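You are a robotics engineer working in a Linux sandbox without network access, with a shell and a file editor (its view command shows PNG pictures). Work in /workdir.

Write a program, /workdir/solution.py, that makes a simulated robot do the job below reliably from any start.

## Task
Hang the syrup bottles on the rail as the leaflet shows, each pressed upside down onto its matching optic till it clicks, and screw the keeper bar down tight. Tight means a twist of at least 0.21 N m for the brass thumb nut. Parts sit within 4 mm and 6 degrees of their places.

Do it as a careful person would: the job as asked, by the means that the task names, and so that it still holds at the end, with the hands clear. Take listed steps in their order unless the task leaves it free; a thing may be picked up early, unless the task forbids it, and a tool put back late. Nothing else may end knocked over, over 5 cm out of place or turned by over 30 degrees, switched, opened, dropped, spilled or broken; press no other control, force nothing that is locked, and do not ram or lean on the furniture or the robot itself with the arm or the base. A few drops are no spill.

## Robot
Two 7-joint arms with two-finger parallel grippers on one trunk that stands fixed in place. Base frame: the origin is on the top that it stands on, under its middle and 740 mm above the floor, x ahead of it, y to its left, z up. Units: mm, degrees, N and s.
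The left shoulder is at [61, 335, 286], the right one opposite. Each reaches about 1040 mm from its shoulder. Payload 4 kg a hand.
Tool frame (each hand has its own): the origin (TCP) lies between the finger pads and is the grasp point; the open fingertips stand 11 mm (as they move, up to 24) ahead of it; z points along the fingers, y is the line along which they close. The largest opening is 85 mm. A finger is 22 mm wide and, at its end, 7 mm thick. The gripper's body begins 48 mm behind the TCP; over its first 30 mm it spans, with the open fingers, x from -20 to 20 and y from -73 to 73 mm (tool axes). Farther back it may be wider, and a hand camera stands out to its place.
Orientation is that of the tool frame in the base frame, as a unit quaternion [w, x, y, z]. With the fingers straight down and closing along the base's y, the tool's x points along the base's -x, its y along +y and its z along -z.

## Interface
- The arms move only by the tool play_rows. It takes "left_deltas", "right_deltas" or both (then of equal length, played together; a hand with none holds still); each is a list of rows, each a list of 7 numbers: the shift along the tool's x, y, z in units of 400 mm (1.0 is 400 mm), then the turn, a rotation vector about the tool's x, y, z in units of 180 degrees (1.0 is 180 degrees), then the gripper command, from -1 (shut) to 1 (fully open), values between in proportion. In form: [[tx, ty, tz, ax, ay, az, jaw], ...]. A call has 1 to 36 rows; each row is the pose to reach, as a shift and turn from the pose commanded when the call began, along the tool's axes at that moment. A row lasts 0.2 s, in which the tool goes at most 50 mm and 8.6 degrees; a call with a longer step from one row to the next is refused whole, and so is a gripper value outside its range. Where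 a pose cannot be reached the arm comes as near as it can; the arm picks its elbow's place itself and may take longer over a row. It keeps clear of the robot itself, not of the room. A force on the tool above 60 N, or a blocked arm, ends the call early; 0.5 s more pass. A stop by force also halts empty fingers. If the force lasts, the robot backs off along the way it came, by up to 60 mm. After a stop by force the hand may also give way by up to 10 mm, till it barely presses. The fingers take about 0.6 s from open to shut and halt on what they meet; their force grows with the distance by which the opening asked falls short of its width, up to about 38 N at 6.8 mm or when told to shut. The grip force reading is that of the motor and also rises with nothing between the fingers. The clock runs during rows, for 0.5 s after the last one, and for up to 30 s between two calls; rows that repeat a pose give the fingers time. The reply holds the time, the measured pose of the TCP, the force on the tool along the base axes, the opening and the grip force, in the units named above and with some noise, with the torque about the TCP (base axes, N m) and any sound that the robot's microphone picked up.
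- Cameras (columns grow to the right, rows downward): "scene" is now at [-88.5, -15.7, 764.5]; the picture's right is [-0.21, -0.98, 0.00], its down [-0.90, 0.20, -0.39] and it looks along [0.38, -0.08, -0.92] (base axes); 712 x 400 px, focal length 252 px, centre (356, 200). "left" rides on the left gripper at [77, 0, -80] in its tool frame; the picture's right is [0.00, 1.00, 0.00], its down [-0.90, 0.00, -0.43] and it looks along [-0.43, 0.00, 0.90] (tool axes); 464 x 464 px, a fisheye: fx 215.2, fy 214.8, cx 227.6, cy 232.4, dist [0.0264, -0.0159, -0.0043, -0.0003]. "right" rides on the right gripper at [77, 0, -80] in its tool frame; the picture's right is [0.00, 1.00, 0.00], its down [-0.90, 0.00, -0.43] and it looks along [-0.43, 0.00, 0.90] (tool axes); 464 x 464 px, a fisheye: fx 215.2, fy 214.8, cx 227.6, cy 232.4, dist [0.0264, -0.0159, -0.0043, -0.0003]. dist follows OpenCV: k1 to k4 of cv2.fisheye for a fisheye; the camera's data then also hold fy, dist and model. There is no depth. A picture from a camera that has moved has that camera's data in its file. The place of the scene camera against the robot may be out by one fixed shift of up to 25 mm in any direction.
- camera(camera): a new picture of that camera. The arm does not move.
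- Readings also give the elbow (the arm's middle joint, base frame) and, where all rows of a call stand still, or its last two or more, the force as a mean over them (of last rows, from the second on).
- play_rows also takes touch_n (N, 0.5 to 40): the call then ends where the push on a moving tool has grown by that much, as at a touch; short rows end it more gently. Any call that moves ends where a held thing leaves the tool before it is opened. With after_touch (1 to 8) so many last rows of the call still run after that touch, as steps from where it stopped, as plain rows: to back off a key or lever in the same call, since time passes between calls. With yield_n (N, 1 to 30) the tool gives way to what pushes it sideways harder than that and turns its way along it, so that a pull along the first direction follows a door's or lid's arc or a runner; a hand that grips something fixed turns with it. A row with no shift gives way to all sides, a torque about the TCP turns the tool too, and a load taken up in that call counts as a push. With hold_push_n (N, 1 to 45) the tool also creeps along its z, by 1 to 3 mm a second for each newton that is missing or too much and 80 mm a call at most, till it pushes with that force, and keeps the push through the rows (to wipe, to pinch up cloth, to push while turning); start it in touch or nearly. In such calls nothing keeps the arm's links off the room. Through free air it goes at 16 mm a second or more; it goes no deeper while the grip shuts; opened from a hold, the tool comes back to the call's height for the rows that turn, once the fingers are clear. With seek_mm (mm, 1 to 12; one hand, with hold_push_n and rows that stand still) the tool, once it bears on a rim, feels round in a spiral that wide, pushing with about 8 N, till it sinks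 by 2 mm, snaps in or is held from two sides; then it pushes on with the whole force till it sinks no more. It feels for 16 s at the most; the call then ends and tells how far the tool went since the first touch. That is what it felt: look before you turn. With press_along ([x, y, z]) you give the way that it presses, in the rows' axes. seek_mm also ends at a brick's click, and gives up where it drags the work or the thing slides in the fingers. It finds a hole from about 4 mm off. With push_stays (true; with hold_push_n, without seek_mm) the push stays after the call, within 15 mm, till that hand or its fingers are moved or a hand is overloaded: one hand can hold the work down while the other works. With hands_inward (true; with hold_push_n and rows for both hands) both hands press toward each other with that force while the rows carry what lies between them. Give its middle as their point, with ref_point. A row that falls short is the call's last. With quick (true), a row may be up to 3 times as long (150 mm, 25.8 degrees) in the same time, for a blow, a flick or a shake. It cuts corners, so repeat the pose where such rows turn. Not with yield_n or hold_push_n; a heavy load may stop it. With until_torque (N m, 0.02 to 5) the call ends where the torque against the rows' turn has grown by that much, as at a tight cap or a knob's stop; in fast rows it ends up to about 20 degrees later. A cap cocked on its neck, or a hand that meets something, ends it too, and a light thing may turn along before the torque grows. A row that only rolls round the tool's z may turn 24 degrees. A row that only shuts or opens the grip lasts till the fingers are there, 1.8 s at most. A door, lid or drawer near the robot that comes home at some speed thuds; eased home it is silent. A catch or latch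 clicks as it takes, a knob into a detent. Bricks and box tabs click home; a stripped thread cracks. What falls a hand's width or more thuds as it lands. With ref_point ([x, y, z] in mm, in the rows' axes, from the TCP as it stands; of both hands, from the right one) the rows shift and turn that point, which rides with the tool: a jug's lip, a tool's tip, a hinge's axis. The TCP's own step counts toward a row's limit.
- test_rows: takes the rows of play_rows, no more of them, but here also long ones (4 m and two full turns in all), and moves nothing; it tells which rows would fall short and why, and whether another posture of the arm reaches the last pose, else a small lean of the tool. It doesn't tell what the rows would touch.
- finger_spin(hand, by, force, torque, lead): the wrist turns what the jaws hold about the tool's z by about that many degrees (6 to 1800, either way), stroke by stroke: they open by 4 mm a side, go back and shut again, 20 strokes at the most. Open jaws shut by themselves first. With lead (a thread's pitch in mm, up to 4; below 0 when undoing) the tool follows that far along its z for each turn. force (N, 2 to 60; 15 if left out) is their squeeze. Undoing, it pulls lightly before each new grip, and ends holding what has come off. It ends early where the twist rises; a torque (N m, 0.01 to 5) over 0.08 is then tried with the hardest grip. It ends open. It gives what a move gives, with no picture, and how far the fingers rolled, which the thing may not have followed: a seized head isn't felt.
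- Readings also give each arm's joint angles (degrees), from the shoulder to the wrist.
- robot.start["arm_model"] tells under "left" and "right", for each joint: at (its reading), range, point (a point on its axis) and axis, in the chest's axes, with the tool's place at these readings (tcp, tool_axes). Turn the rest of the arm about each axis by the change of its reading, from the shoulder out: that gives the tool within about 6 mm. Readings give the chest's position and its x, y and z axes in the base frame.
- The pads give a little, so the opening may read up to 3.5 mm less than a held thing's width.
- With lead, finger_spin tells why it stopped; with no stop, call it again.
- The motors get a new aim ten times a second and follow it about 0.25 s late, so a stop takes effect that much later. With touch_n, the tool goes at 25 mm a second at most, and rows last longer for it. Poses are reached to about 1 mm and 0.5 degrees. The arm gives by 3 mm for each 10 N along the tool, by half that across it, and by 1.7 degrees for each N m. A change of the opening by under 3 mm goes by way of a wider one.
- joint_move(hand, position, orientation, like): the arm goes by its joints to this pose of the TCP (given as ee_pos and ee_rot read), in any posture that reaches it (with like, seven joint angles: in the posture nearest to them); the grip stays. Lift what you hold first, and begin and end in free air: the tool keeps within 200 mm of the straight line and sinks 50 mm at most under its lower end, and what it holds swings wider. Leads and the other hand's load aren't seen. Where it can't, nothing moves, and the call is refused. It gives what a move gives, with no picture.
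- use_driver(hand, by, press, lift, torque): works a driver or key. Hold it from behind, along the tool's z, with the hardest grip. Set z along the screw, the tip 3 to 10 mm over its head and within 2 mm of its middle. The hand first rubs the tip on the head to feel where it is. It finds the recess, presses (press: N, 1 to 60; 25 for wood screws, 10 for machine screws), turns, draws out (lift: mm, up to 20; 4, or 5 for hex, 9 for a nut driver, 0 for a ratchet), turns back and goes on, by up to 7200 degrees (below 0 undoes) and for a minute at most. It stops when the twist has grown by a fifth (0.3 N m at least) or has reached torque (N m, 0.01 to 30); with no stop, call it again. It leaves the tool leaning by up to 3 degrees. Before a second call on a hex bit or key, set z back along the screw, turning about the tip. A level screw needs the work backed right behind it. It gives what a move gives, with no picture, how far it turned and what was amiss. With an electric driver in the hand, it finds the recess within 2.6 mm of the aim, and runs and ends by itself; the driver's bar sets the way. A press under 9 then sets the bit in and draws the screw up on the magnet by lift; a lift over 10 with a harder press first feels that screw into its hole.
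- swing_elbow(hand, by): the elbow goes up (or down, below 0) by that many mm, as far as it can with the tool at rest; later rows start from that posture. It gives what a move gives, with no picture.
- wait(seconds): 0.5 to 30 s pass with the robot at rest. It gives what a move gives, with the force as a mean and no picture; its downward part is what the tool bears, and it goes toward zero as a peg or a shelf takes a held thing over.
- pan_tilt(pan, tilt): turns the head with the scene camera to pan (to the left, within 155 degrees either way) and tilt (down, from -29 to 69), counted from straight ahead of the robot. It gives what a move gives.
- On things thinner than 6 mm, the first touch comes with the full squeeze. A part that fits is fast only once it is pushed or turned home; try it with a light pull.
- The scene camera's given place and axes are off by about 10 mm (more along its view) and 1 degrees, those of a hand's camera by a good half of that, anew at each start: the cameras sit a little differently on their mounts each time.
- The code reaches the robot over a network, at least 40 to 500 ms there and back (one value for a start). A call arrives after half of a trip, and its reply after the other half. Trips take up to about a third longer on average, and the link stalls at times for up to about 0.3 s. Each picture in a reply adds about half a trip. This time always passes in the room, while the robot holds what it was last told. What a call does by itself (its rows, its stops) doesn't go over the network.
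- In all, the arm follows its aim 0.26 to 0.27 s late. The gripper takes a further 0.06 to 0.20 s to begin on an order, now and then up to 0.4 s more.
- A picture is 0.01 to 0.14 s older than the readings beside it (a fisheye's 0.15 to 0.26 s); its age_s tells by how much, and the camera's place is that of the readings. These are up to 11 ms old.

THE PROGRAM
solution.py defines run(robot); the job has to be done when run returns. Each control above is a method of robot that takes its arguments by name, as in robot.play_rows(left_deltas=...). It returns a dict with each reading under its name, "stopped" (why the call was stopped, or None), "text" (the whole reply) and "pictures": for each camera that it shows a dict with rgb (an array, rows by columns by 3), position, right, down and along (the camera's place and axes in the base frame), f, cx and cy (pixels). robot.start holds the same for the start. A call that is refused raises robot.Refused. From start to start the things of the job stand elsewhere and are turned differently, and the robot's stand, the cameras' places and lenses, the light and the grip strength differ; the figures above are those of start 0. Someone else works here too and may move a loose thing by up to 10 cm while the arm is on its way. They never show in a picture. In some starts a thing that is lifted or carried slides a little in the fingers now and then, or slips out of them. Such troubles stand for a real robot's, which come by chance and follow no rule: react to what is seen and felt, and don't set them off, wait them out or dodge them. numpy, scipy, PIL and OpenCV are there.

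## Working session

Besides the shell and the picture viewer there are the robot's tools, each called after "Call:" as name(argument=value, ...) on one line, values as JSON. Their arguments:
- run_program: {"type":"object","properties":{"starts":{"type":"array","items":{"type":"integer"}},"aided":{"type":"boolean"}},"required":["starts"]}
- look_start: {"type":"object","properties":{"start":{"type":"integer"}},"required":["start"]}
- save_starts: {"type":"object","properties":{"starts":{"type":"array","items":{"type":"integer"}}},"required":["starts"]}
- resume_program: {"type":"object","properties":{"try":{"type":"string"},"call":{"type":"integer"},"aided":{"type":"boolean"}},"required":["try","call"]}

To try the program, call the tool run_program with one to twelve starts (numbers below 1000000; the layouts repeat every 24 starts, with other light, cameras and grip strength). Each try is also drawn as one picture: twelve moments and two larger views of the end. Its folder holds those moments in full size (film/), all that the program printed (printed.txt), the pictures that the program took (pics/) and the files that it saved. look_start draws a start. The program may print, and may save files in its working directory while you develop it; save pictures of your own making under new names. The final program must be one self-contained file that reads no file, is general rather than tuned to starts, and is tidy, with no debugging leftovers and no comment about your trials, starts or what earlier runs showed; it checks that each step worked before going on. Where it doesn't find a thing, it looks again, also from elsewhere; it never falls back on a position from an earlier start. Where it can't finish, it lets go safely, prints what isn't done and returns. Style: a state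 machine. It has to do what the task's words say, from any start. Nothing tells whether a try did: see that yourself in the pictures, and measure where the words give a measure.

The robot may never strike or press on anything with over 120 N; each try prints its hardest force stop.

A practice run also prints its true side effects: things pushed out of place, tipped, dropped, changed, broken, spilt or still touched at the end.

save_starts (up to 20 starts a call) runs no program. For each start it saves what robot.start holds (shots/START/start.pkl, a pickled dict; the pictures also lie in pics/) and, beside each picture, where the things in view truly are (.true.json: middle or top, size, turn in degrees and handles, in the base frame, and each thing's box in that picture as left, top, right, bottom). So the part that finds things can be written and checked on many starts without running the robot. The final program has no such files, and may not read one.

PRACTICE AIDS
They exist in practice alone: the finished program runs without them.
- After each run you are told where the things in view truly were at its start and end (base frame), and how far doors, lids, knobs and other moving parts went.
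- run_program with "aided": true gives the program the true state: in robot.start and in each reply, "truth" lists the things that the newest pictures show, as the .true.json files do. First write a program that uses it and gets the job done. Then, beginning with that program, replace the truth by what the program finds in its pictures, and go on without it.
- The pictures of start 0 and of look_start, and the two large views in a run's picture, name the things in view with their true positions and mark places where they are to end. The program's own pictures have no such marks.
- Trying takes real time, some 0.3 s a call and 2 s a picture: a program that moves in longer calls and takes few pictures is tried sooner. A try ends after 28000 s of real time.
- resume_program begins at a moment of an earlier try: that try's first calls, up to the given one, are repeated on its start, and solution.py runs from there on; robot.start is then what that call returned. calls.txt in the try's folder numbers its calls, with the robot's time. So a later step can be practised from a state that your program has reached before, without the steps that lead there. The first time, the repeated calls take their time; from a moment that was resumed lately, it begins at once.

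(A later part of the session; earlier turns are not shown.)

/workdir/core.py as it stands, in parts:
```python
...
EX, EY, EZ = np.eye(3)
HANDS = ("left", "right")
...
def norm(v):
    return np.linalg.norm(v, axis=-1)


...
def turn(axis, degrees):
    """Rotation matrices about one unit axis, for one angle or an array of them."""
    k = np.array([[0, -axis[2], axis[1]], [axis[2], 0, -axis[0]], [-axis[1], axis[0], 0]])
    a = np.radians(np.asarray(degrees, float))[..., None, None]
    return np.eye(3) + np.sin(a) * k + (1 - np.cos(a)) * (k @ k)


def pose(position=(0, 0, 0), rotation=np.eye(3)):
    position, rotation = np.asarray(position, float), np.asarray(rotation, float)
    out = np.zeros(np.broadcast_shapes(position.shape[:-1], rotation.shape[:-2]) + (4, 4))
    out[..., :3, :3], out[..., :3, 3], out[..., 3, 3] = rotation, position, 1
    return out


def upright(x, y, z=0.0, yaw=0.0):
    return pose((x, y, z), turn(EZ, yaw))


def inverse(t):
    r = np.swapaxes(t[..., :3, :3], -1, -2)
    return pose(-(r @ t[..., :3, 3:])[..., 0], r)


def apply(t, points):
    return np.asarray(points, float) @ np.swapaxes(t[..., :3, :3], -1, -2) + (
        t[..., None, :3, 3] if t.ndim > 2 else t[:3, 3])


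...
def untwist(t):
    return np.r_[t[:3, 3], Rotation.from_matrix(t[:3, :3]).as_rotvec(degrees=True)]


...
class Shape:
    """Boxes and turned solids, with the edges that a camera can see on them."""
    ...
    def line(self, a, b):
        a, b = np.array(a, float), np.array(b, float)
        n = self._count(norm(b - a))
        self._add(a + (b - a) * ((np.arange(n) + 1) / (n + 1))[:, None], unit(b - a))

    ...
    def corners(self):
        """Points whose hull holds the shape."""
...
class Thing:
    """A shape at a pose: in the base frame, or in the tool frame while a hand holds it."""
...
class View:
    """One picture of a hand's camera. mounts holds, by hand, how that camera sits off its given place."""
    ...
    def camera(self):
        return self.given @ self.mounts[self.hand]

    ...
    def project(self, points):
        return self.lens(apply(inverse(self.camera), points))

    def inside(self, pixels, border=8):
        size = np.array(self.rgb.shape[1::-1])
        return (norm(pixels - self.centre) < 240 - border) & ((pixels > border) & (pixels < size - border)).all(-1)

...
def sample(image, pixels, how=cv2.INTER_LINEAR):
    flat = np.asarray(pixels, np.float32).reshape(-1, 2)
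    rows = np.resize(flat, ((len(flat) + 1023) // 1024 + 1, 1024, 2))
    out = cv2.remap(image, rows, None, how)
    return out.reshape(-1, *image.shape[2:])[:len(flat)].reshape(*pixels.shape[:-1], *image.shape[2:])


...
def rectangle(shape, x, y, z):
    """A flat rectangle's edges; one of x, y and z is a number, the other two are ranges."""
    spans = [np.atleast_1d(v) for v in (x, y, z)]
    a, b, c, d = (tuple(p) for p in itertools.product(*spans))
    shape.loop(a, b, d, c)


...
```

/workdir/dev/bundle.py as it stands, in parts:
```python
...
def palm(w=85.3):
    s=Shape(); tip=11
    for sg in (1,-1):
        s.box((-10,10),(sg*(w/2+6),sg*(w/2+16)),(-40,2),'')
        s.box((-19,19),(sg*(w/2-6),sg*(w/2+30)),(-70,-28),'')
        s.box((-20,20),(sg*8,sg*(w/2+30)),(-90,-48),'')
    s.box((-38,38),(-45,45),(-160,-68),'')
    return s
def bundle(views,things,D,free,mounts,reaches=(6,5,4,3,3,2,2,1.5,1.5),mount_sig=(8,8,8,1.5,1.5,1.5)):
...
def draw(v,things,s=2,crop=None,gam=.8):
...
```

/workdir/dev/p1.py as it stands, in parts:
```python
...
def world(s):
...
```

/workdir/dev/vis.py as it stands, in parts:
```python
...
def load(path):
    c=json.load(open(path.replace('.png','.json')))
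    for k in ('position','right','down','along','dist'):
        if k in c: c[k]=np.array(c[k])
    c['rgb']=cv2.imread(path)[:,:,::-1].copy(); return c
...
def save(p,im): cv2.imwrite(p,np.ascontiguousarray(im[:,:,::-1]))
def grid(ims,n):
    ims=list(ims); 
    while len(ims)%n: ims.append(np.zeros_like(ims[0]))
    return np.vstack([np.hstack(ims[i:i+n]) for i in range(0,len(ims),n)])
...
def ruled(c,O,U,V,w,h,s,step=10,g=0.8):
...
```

View /workdir/v/a.png

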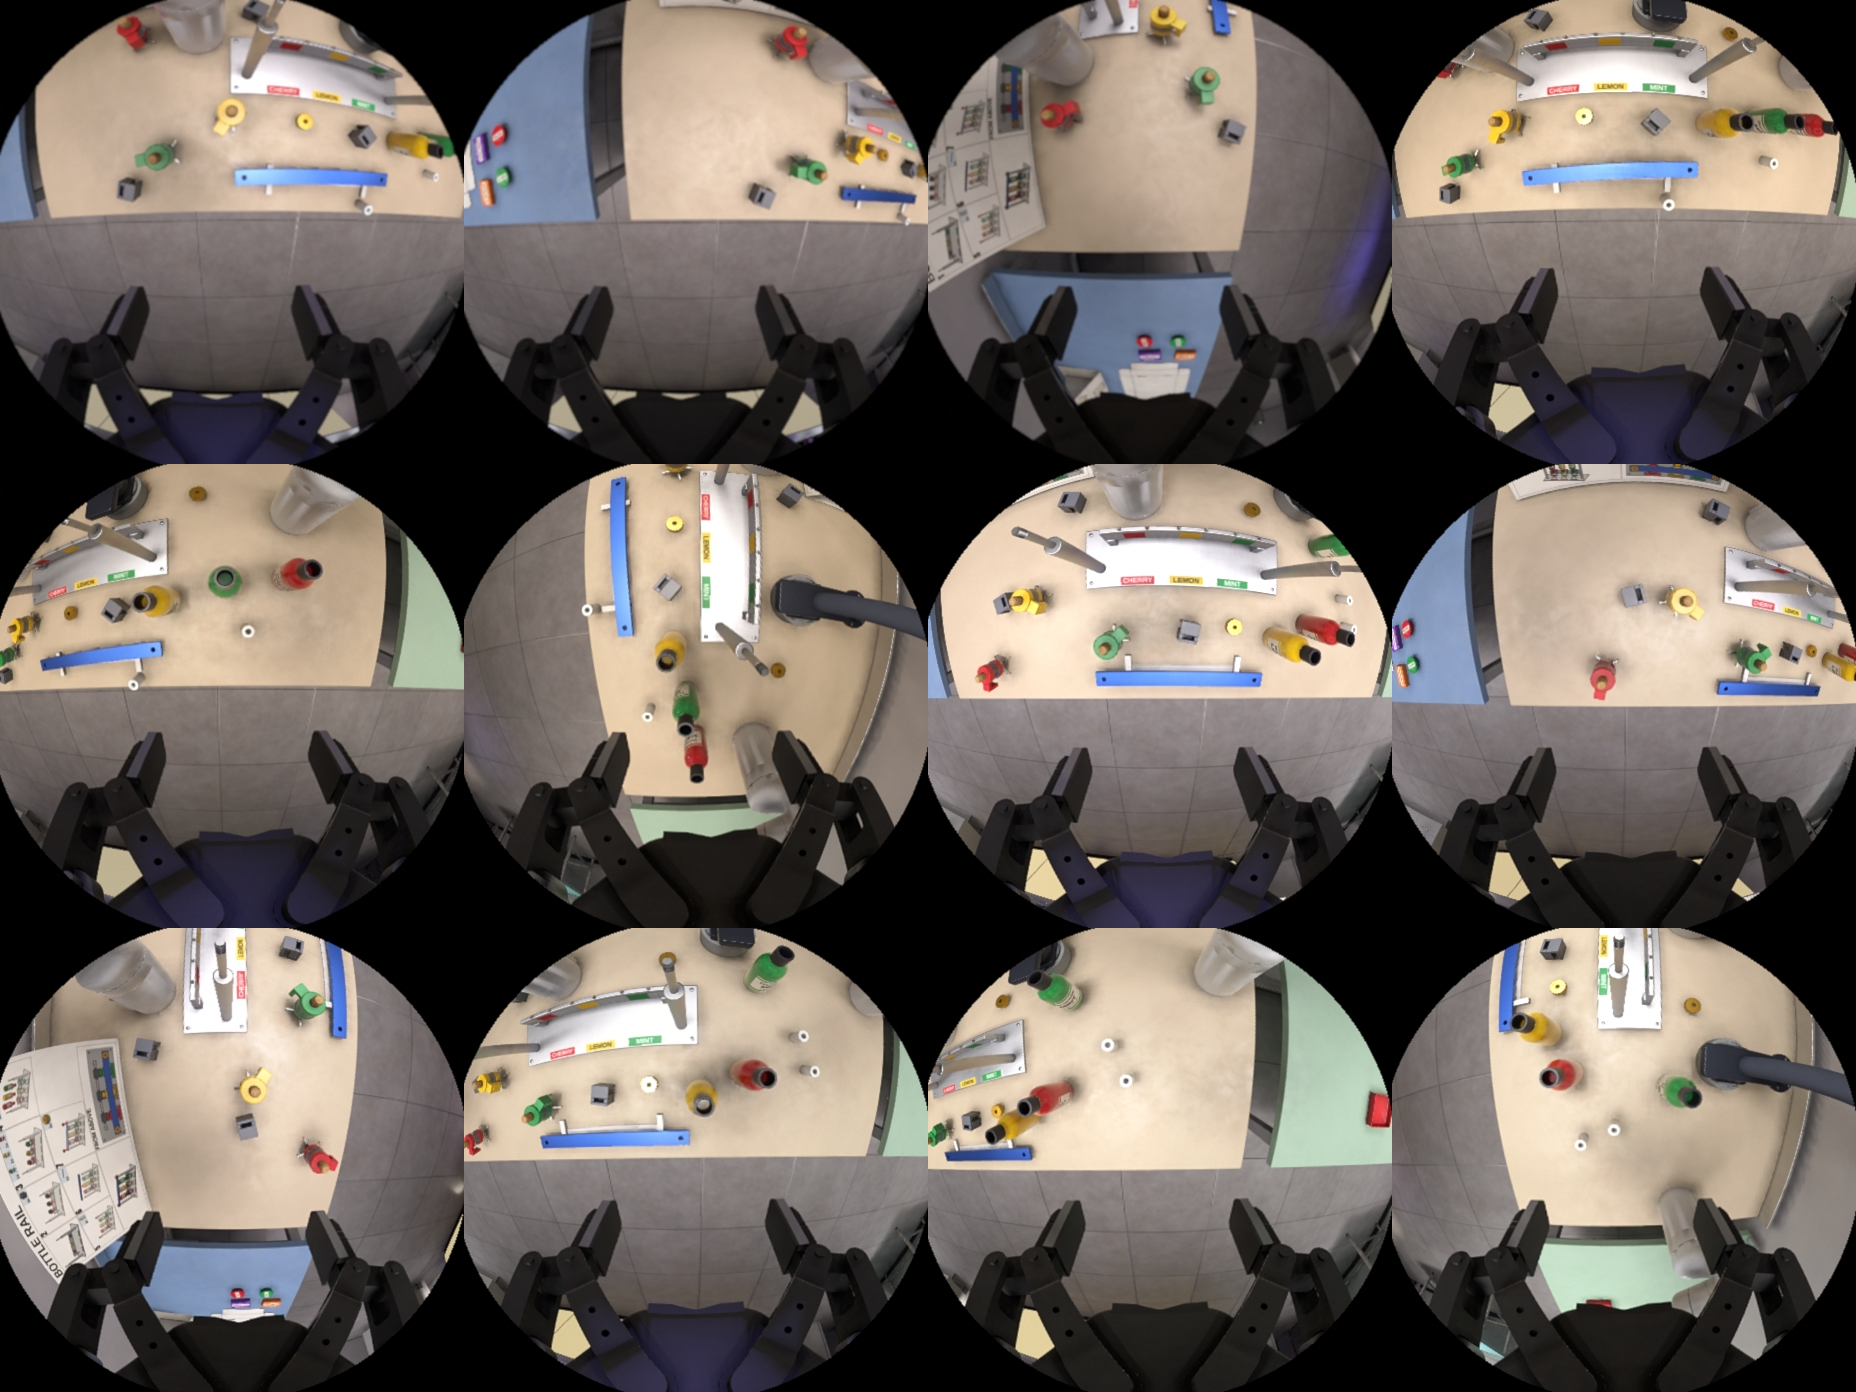

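```bash
cd /workdir; export OMP_NUM_THREADS=1; cat > dev/c1.py <<'EOF'
from core import *
import dev.vis as V, glob
from dev.p1 import world,ST
import matplotlib
EOF
python -c "import matplotlib; print(matplotlib.__version__)"; cat > dev/c1.py <<'EOF'
from core import *
import dev.vis as V, glob
from dev.p1 import world,ST
M={h:np.eye(4) for h in HANDS}
sets=[(s,p) for s in range(24) for p in glob.glob(f'shots/{s}/pics/000_*t.png')]
rows={}
for s,p in sets:
    v=View(V.load(p),'left' if 'left' in p else 'right',M)
    g=np.stack(np.meshgrid(np.arange(150,380,10),np.arange(-600,300,10),[0]),-1).reshape(-1,3)
    px=v.project(g); px=px[v.inside(px,20)]; tab=np.median(sample(v.rgb,px),0)
    for t in world(s):
        if t.kind=='bar': continue
        c=apply(t.at,[0,0,t.shape.corners[:,2].max()*.6]); u=v.project(c)
        if not v.inside(u,30): continue
        r=int(215*(22+t.shape.corners[:,2].max()*.25)/norm(c-v.camera[:3,3]))+3
        crop=cv2.getRectSubPix(v.rgb,(2*r,2*r),tuple(map(float,u)))
        rows.setdefault(t.kind,[]).append(cv2.resize(np.clip(crop/tab*170,0,255).astype(np.uint8),(60,60),interpolation=cv2.INTER_CUBIC))
    print(s,tab,end=' ')
ims=[]
for k,l in rows.items():
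    l=l[:120:1] if len(l)<=120 else l[::2]
    ims.append(V.grid(l[:90],30))
V.save('v/a.png',np.vstack(ims))
EOF
python -m dev.c1
```

```text
0 [191. 163. 133.] 0 [205. 172. 139.] 1 [192. 179. 165.] 1 [187. 175. 160.] 2 [235. 200. 174.] 2 [218. 198. 173.] 3 [200. 178. 161.] 3 [173. 158. 138.] 4 [238. 203. 167.] 4 [222. 189. 155.] 5 [196. 182. 163.] 5 [176. 163. 148.] 6 [218. 197. 175.] 6 [224. 196. 170.] 7 [211. 183. 157.] 7 [200. 169. 144.] 8 [227. 202. 183.] 8 [203. 177. 155.] 9 [221. 209. 187.] 9 [190. 185. 169.] 10 [246. 219. 186.] 10 [214. 192. 169.] 11 [198. 177. 158.] 11 [198. 184. 162.] 12 [235. 211. 183.] 12 [222. 204. 178.] 13 [212. 187. 160.] 13 [195. 174. 150.] 14 [213. 187. 165.] 14 [202. 182. 163.] 15 [189. 171. 148.] 15 [201. 173. 149.] 16 [220. 202. 185.] 16 [211. 188. 170.] 17 [200. 175. 155.] 17 [195. 176. 164.] 18 [195. 174. 139.] 18 [191. 165. 142.] 19 [220. 189. 158.] 19 [197. 174. 149.] 20 [254. 229. 207.] 20 [254. 237. 206.] 21 [210. 199. 188.] 21 [195. 174. 158.] 22 [200. 185. 158.] 22 [203. 180. 148.] 23 [185. 159. 140.] 23 [207. 186. 162.] Traceback (most recent call last):
  File "<string>", line 1, in <module>
    import matplotlib; print(matplotlib.__version__)
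    ^^^^^^^^^^^^^^^^^
ModuleNotFoundError: No module named 'matplotlib'
```

View /workdir/v/a.png

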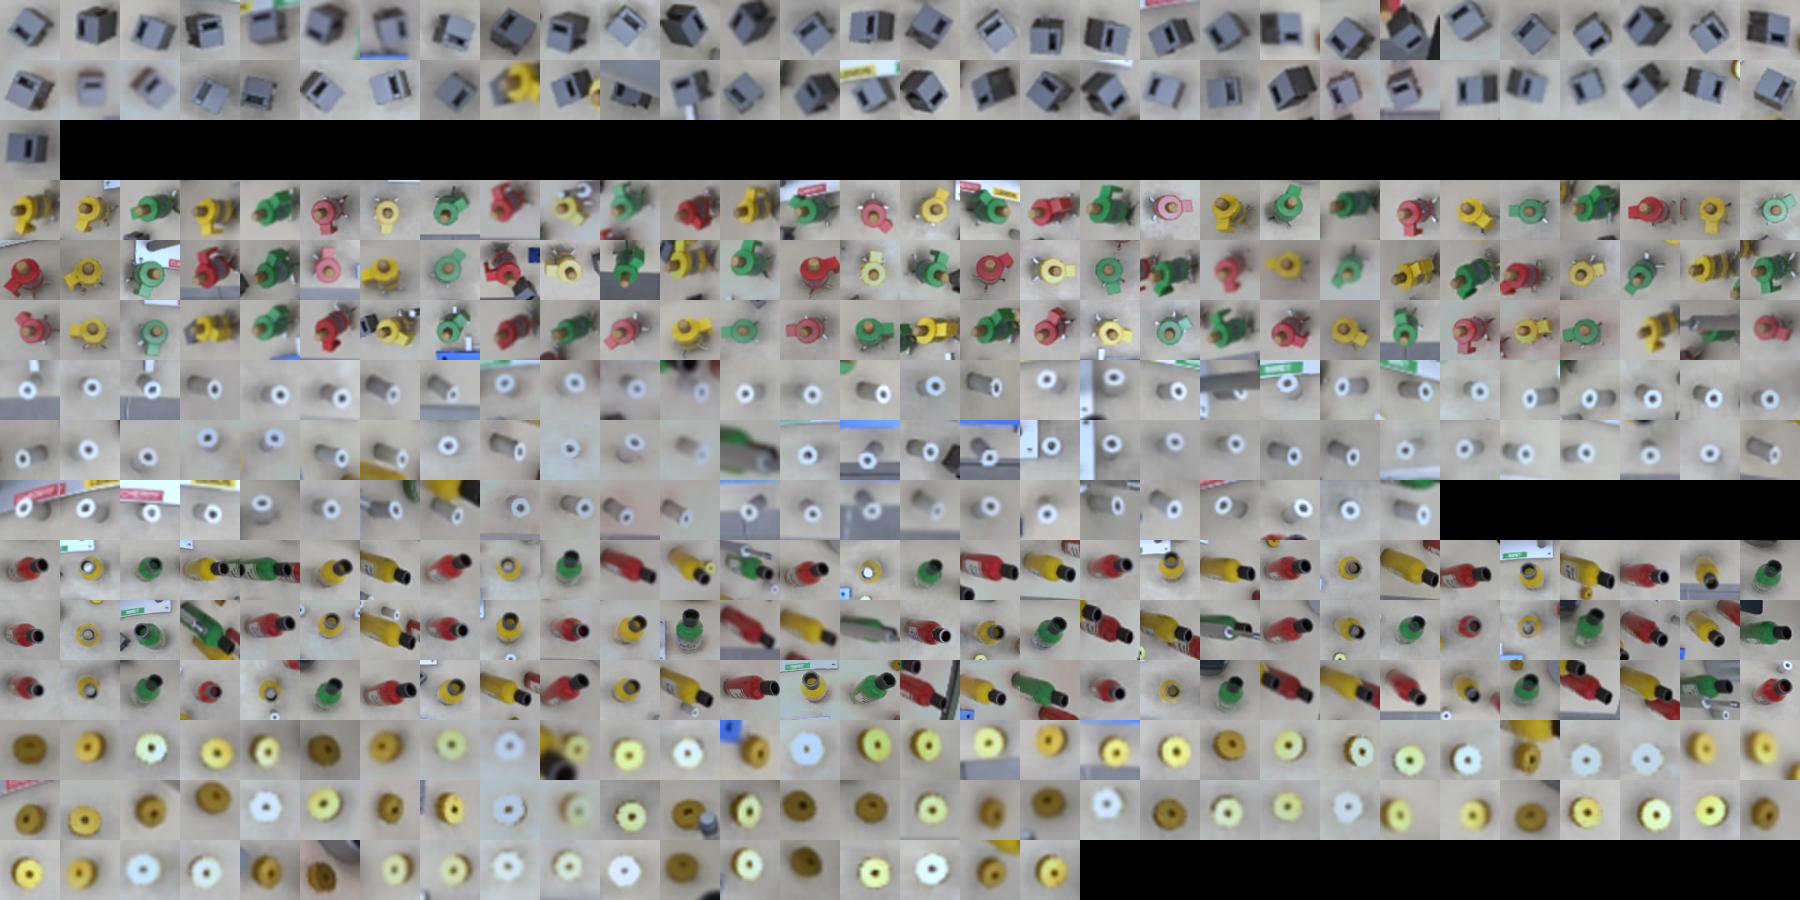

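```bash
cd /workdir; export OMP_NUM_THREADS=1; grep -n "def grip" -A16 dev/shapes.py; grep -n "D0" -A8 dev/shapes.py | head -30; cat > dev/c2.py <<'EOF'
from core import *
import dev.vis as V, glob
M={h:np.eye(4) for h in HANDS}
for r in ('009_start24','009_start44','006_start22'):
  for p in sorted(glob.glob(f'runs/{r}/pics/*t.png')):
    v=View(V.load(p),'left' if 'left' in p else 'right',M)
    g=np.stack(np.meshgrid(np.arange(150,380,10),np.arange(-600,300,10),[0]),-1).reshape(-1,3)
    px=v.project(g); px=px[v.inside(px,20)]
    if len(px): tab=np.median(sample(v.rgb,px),0); print(p[-13:-4],tab.round(),np.log(tab/tab[1])[[0,2]].round(2), v.rgb[norm(np.indices((464,464)).T-230)<220].mean().round(),end=' | ')
  print()
# leaflet rectified
def leaf(x,y,yaw):
    return upright(x,y,0,yaw)
cs=[V.load(p) for p in sorted(glob.glob('runs/004_start9/pics/*right.png'))]
yaw=19; R=turn(EZ,yaw); lean=np.degrees(np.arccos(265/297)); 
U=R@EY; Vv=-(R@turn(EY,-lean)@EZ)
O=np.array([19,-638,133.])+R@EX*25
ims=[V.ruled(c,O,U,Vv,480,340,1.9,step=20) for c in (cs[0],cs[1],cs[5],cs[6])]
V.save('v/a.png',V.grid(ims,2))
EOF
python -m dev.c2
```

```text
63:def grip(D,w=85.3):
64-    d=NS(D); s=Shape(2); tip=d.g_z
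65-    for sg in (1,-1):
66-        s.box((-d.g_x,d.g_x),(sg*w/2,sg*(w/2+d.g_t)),(tip-d.g_l,tip))
67-    return s
3:D0=dict(pl_x=60,pl_y=183,pl_z=5,post_x=22,post_y=158,post_r=10,post_z=212,stud_r=4,stud_z=280,lab_x0=41,lab_x1=58,lab_w=32,pitch=90,
4- rail_x0=-33,rail_x1=-23,rail_y=140,rail_z0=40,rail_z1=82,pat_w=17.5,pat_z0=44,pat_z1=74,peg_y=21,peg_r=3,peg_z=90,
5- b_x0=-18.5,b_x1=18.5,b_y=17,b_z=42,b_s0=-12.5,b_s1=-1.5,b_sz=34,b_p0=4.5,b_p1=13.5,b_py=11,
6- o_r=21,o_z1=82,o_z0=67,o_z2=44,o_z3=36,o_z4=22,o_r4=10,o_cr=8.5,o_cz=103,o_hx=-40,o_hx1=-32,o_hy=10.5,o_hz1=78,o_hz0=69,o_tz=42,
7- t_r=25,t_z1=95,t_r2=22.5,t_z2=110,t_r3=14,t_z3=125,t_nr=13,t_ni=9.5,t_z=150,t_l0=18,t_l1=82,t_la=60,
8- s_r=11,s_i=5,s_z=45,n_r=15.5,n_i=4,n_z=18,k_y=172,k_x=15,k_z=8,k_hy=158,k_hr=5,
9- g_x=11,g_t=7,g_l=38,g_z=11)
10-class NS:
11-    def __init__(s,d): s.__dict__.update(d)
/000_left [189. 167. 142.] [ 0.13 -0.16] 113.0 | 000_right [188. 167. 148.] [ 0.12 -0.12] 113.0 | 009_right [200. 179. 160.] [ 0.11 -0.11] 122.0 | 017_right [223. 197. 172.] [ 0.13 -0.13] 119.0 | 025_right [203. 180. 159.] [ 0.12 -0.12] 108.0 | /031_left [218. 193. 164.] [ 0.12 -0.17] 128.0 | /035_left [201. 178. 153.] [ 0.12 -0.15] 117.0 | /040_left [214. 190. 167.] [ 0.12 -0.13] 122.0 | 
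/000_left [201. 182. 158.] [ 0.1  -0.15] 115.0 | 000_right [247. 215. 178.] [ 0.14 -0.19] 137.0 | 008_right [249. 217. 179.] [ 0.14 -0.19] 147.0 | 013_right [249. 218. 179.] [ 0.13 -0.2 ] 134.0 | 021_right [255. 237. 197.] [ 0.07 -0.19] 151.0 | /027_left [223. 201. 174.] [ 0.1  -0.15] 135.0 | /031_left [208. 188. 163.] [ 0.1  -0.15] 126.0 | /037_left [228. 209. 180.] [ 0.09 -0.15] 137.0 | 
/000_left [200. 185. 158.] [ 0.08 -0.16] 130.0 | 000_right [203. 180. 148.] [ 0.12 -0.2 ] 122.0 | 005_right [165. 144. 111.] [ 0.14 -0.26] 124.0 | 008_right [158. 141. 105.] [ 0.11 -0.29] 128.0 | 011_right [158. 139. 103.] [ 0.13 -0.3 ] 124.0 | 013_right [189. 167. 138.] [ 0.12 -0.19] 116.0 | /022_left [155. 130. 108.] [ 0.17 -0.18] 101.0 | /024_left [158. 134. 111.] [ 0.16 -0.19] 102.0 | /026_left [143. 121. 100.] [ 0.17 -0.19] 92.0 | /029_left [149. 126. 104.] [ 0.17 -0.19] 97.0 | /031_left [155. 135. 115.] [ 0.14 -0.16] 106.0 | /036_left [152. 130. 115.] [ 0.16 -0.12] 109.0 | /047_left [68. 67. 53.] [ 0.   -0.24] 121.0 | /050_left [32. 29. 23.] [ 0.1  -0.22] 126.0 | /053_left [35. 32. 26.] [ 0.1 -0.2] 130.0 | /055_left [178. 163. 132.] [ 0.08 -0.21] 124.0 | 064_right [98. 93. 86.] [ 0.04 -0.08] 74.0 | 066_right [91. 87. 80.] [ 0.05 -0.08] 71.0 | 068_right [107. 102.  94.] [ 0.05 -0.07] 83.0 | 071_right [101.  96.  89.] [ 0.05 -0.08] 79.0 | 073_right [99. 94. 87.] [ 0.05 -0.08] 81.0 | 078_right [89. 85. 78.] [ 0.04 -0.09] 80.0 | 
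```

View /workdir/v/a.png

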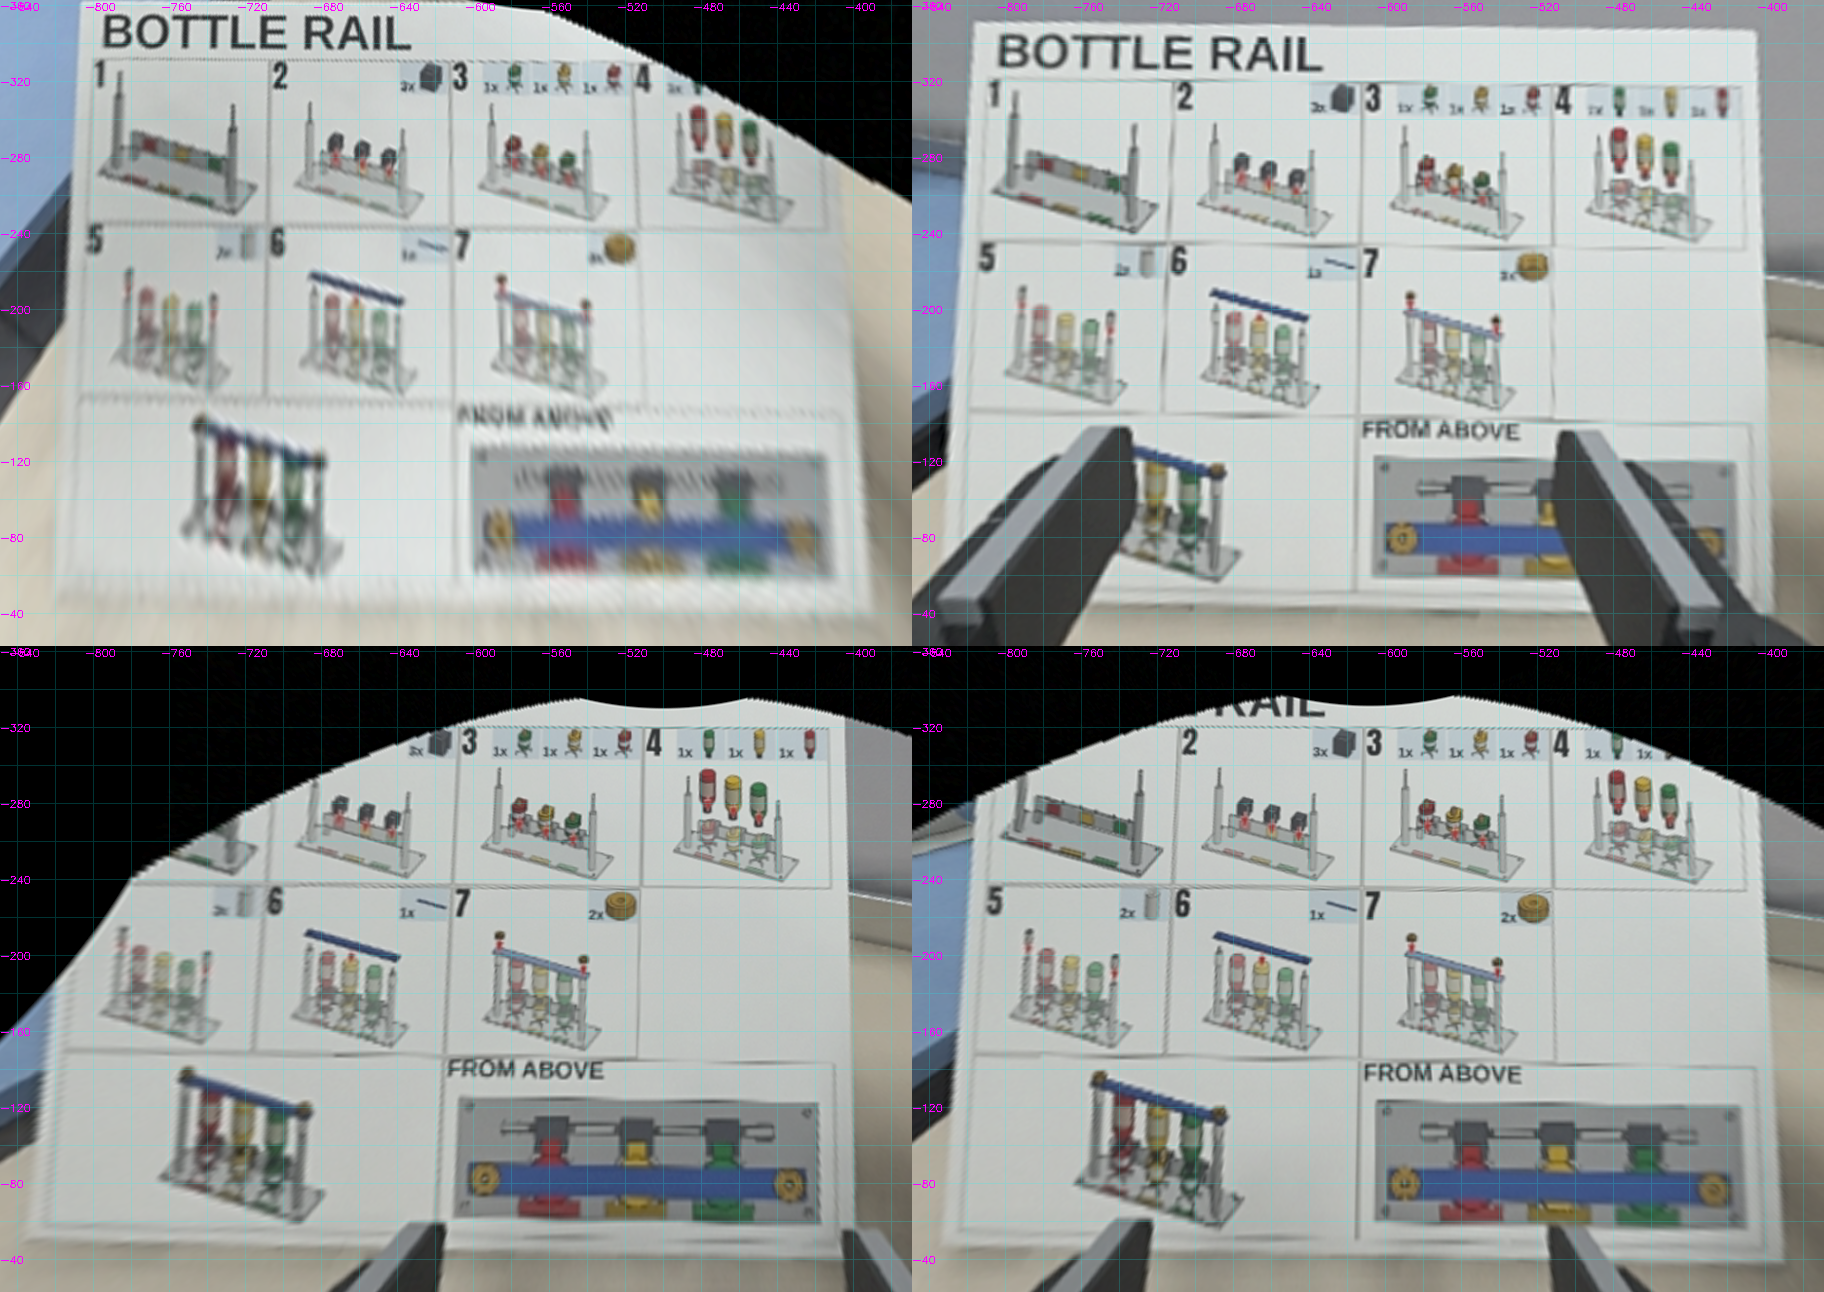

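```bash
cd /workdir; export OMP_NUM_THREADS=1; cat > dev/b4.py <<'EOF'
from dev.bundle import *
M={h:np.eye(4) for h in HANDS}
D=dict(S.D0,w=210,h=297,p0=7,p1=194,pz0=14,pz1=76,k0=14,k1=186,kz0=27,kz1=43,g_t=6.4,g_z=10.6)
def leaf(D):
    s=Shape(5); s.box((-3,-1),(-D['w'],D['w']),(0,D['h']),'')
    rectangle(s,0,(-D['w'],D['w']),(0,D['h'])); rectangle(s,0,(D['p0'],D['p1']),(D['pz0'],D['pz1']))
    for z in ('kz0','kz1'): s.line((0,30,D[z]),(0,170,D[z]))
    return s
S.D0.update(D)
vs=[View(V.load(p),'right',M) for p in sorted(glob.glob('runs/004_start9/pics/*right.png'))]
from scipy.optimize import least_squares
at=upright(19,-638,0,19)@pose((104,0,3),turn(EY,-31))
L=mk('leaf',leaf,at,[30,30,30,5,5,5]); G=mk('grip',S.grip,np.eye(4),[.01]*6,'right'); P=Thing('palm',palm(),np.eye(4)); P.hand='right'
for v in vs: v.things=[L,G]; v.screens=[P]
bundle(vs,[L,G],D,[],M,reaches=(12,12,10,8,6,6,4,4,3))
bundle(vs,[L,G],D,['p0','p1','pz0','pz1','kz0','kz1'],M)
print({k:round(D[k],1) for k in ['w','h','p0','p1','pz0','pz1','kz0','kz1']},untwist(inverse(upright(19,-638,0,19))@L.at),untwist(M['right']))
V.save('v/a.png',V.grid([draw(v,[L,G],1) for v in vs],4))
EOF
python -m dev.b4
```

```text
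rms 0.7085112374766466 1285.7244762685073
rms 0.4706290706378751 874.858881234757
{'w': 210, 'h': 297, 'p0': np.float64(8.9), 'p1': np.float64(193.1), 'pz0': np.float64(12.7), 'pz1': np.float64(74.5), 'kz0': np.float64(25.5), 'kz1': np.float64(37.6)} [108.57  -3.37  -0.02   0.16 -31.52  -0.69] [ 3.14 -2.79  2.68 -2.51 -0.14 -0.15]
```

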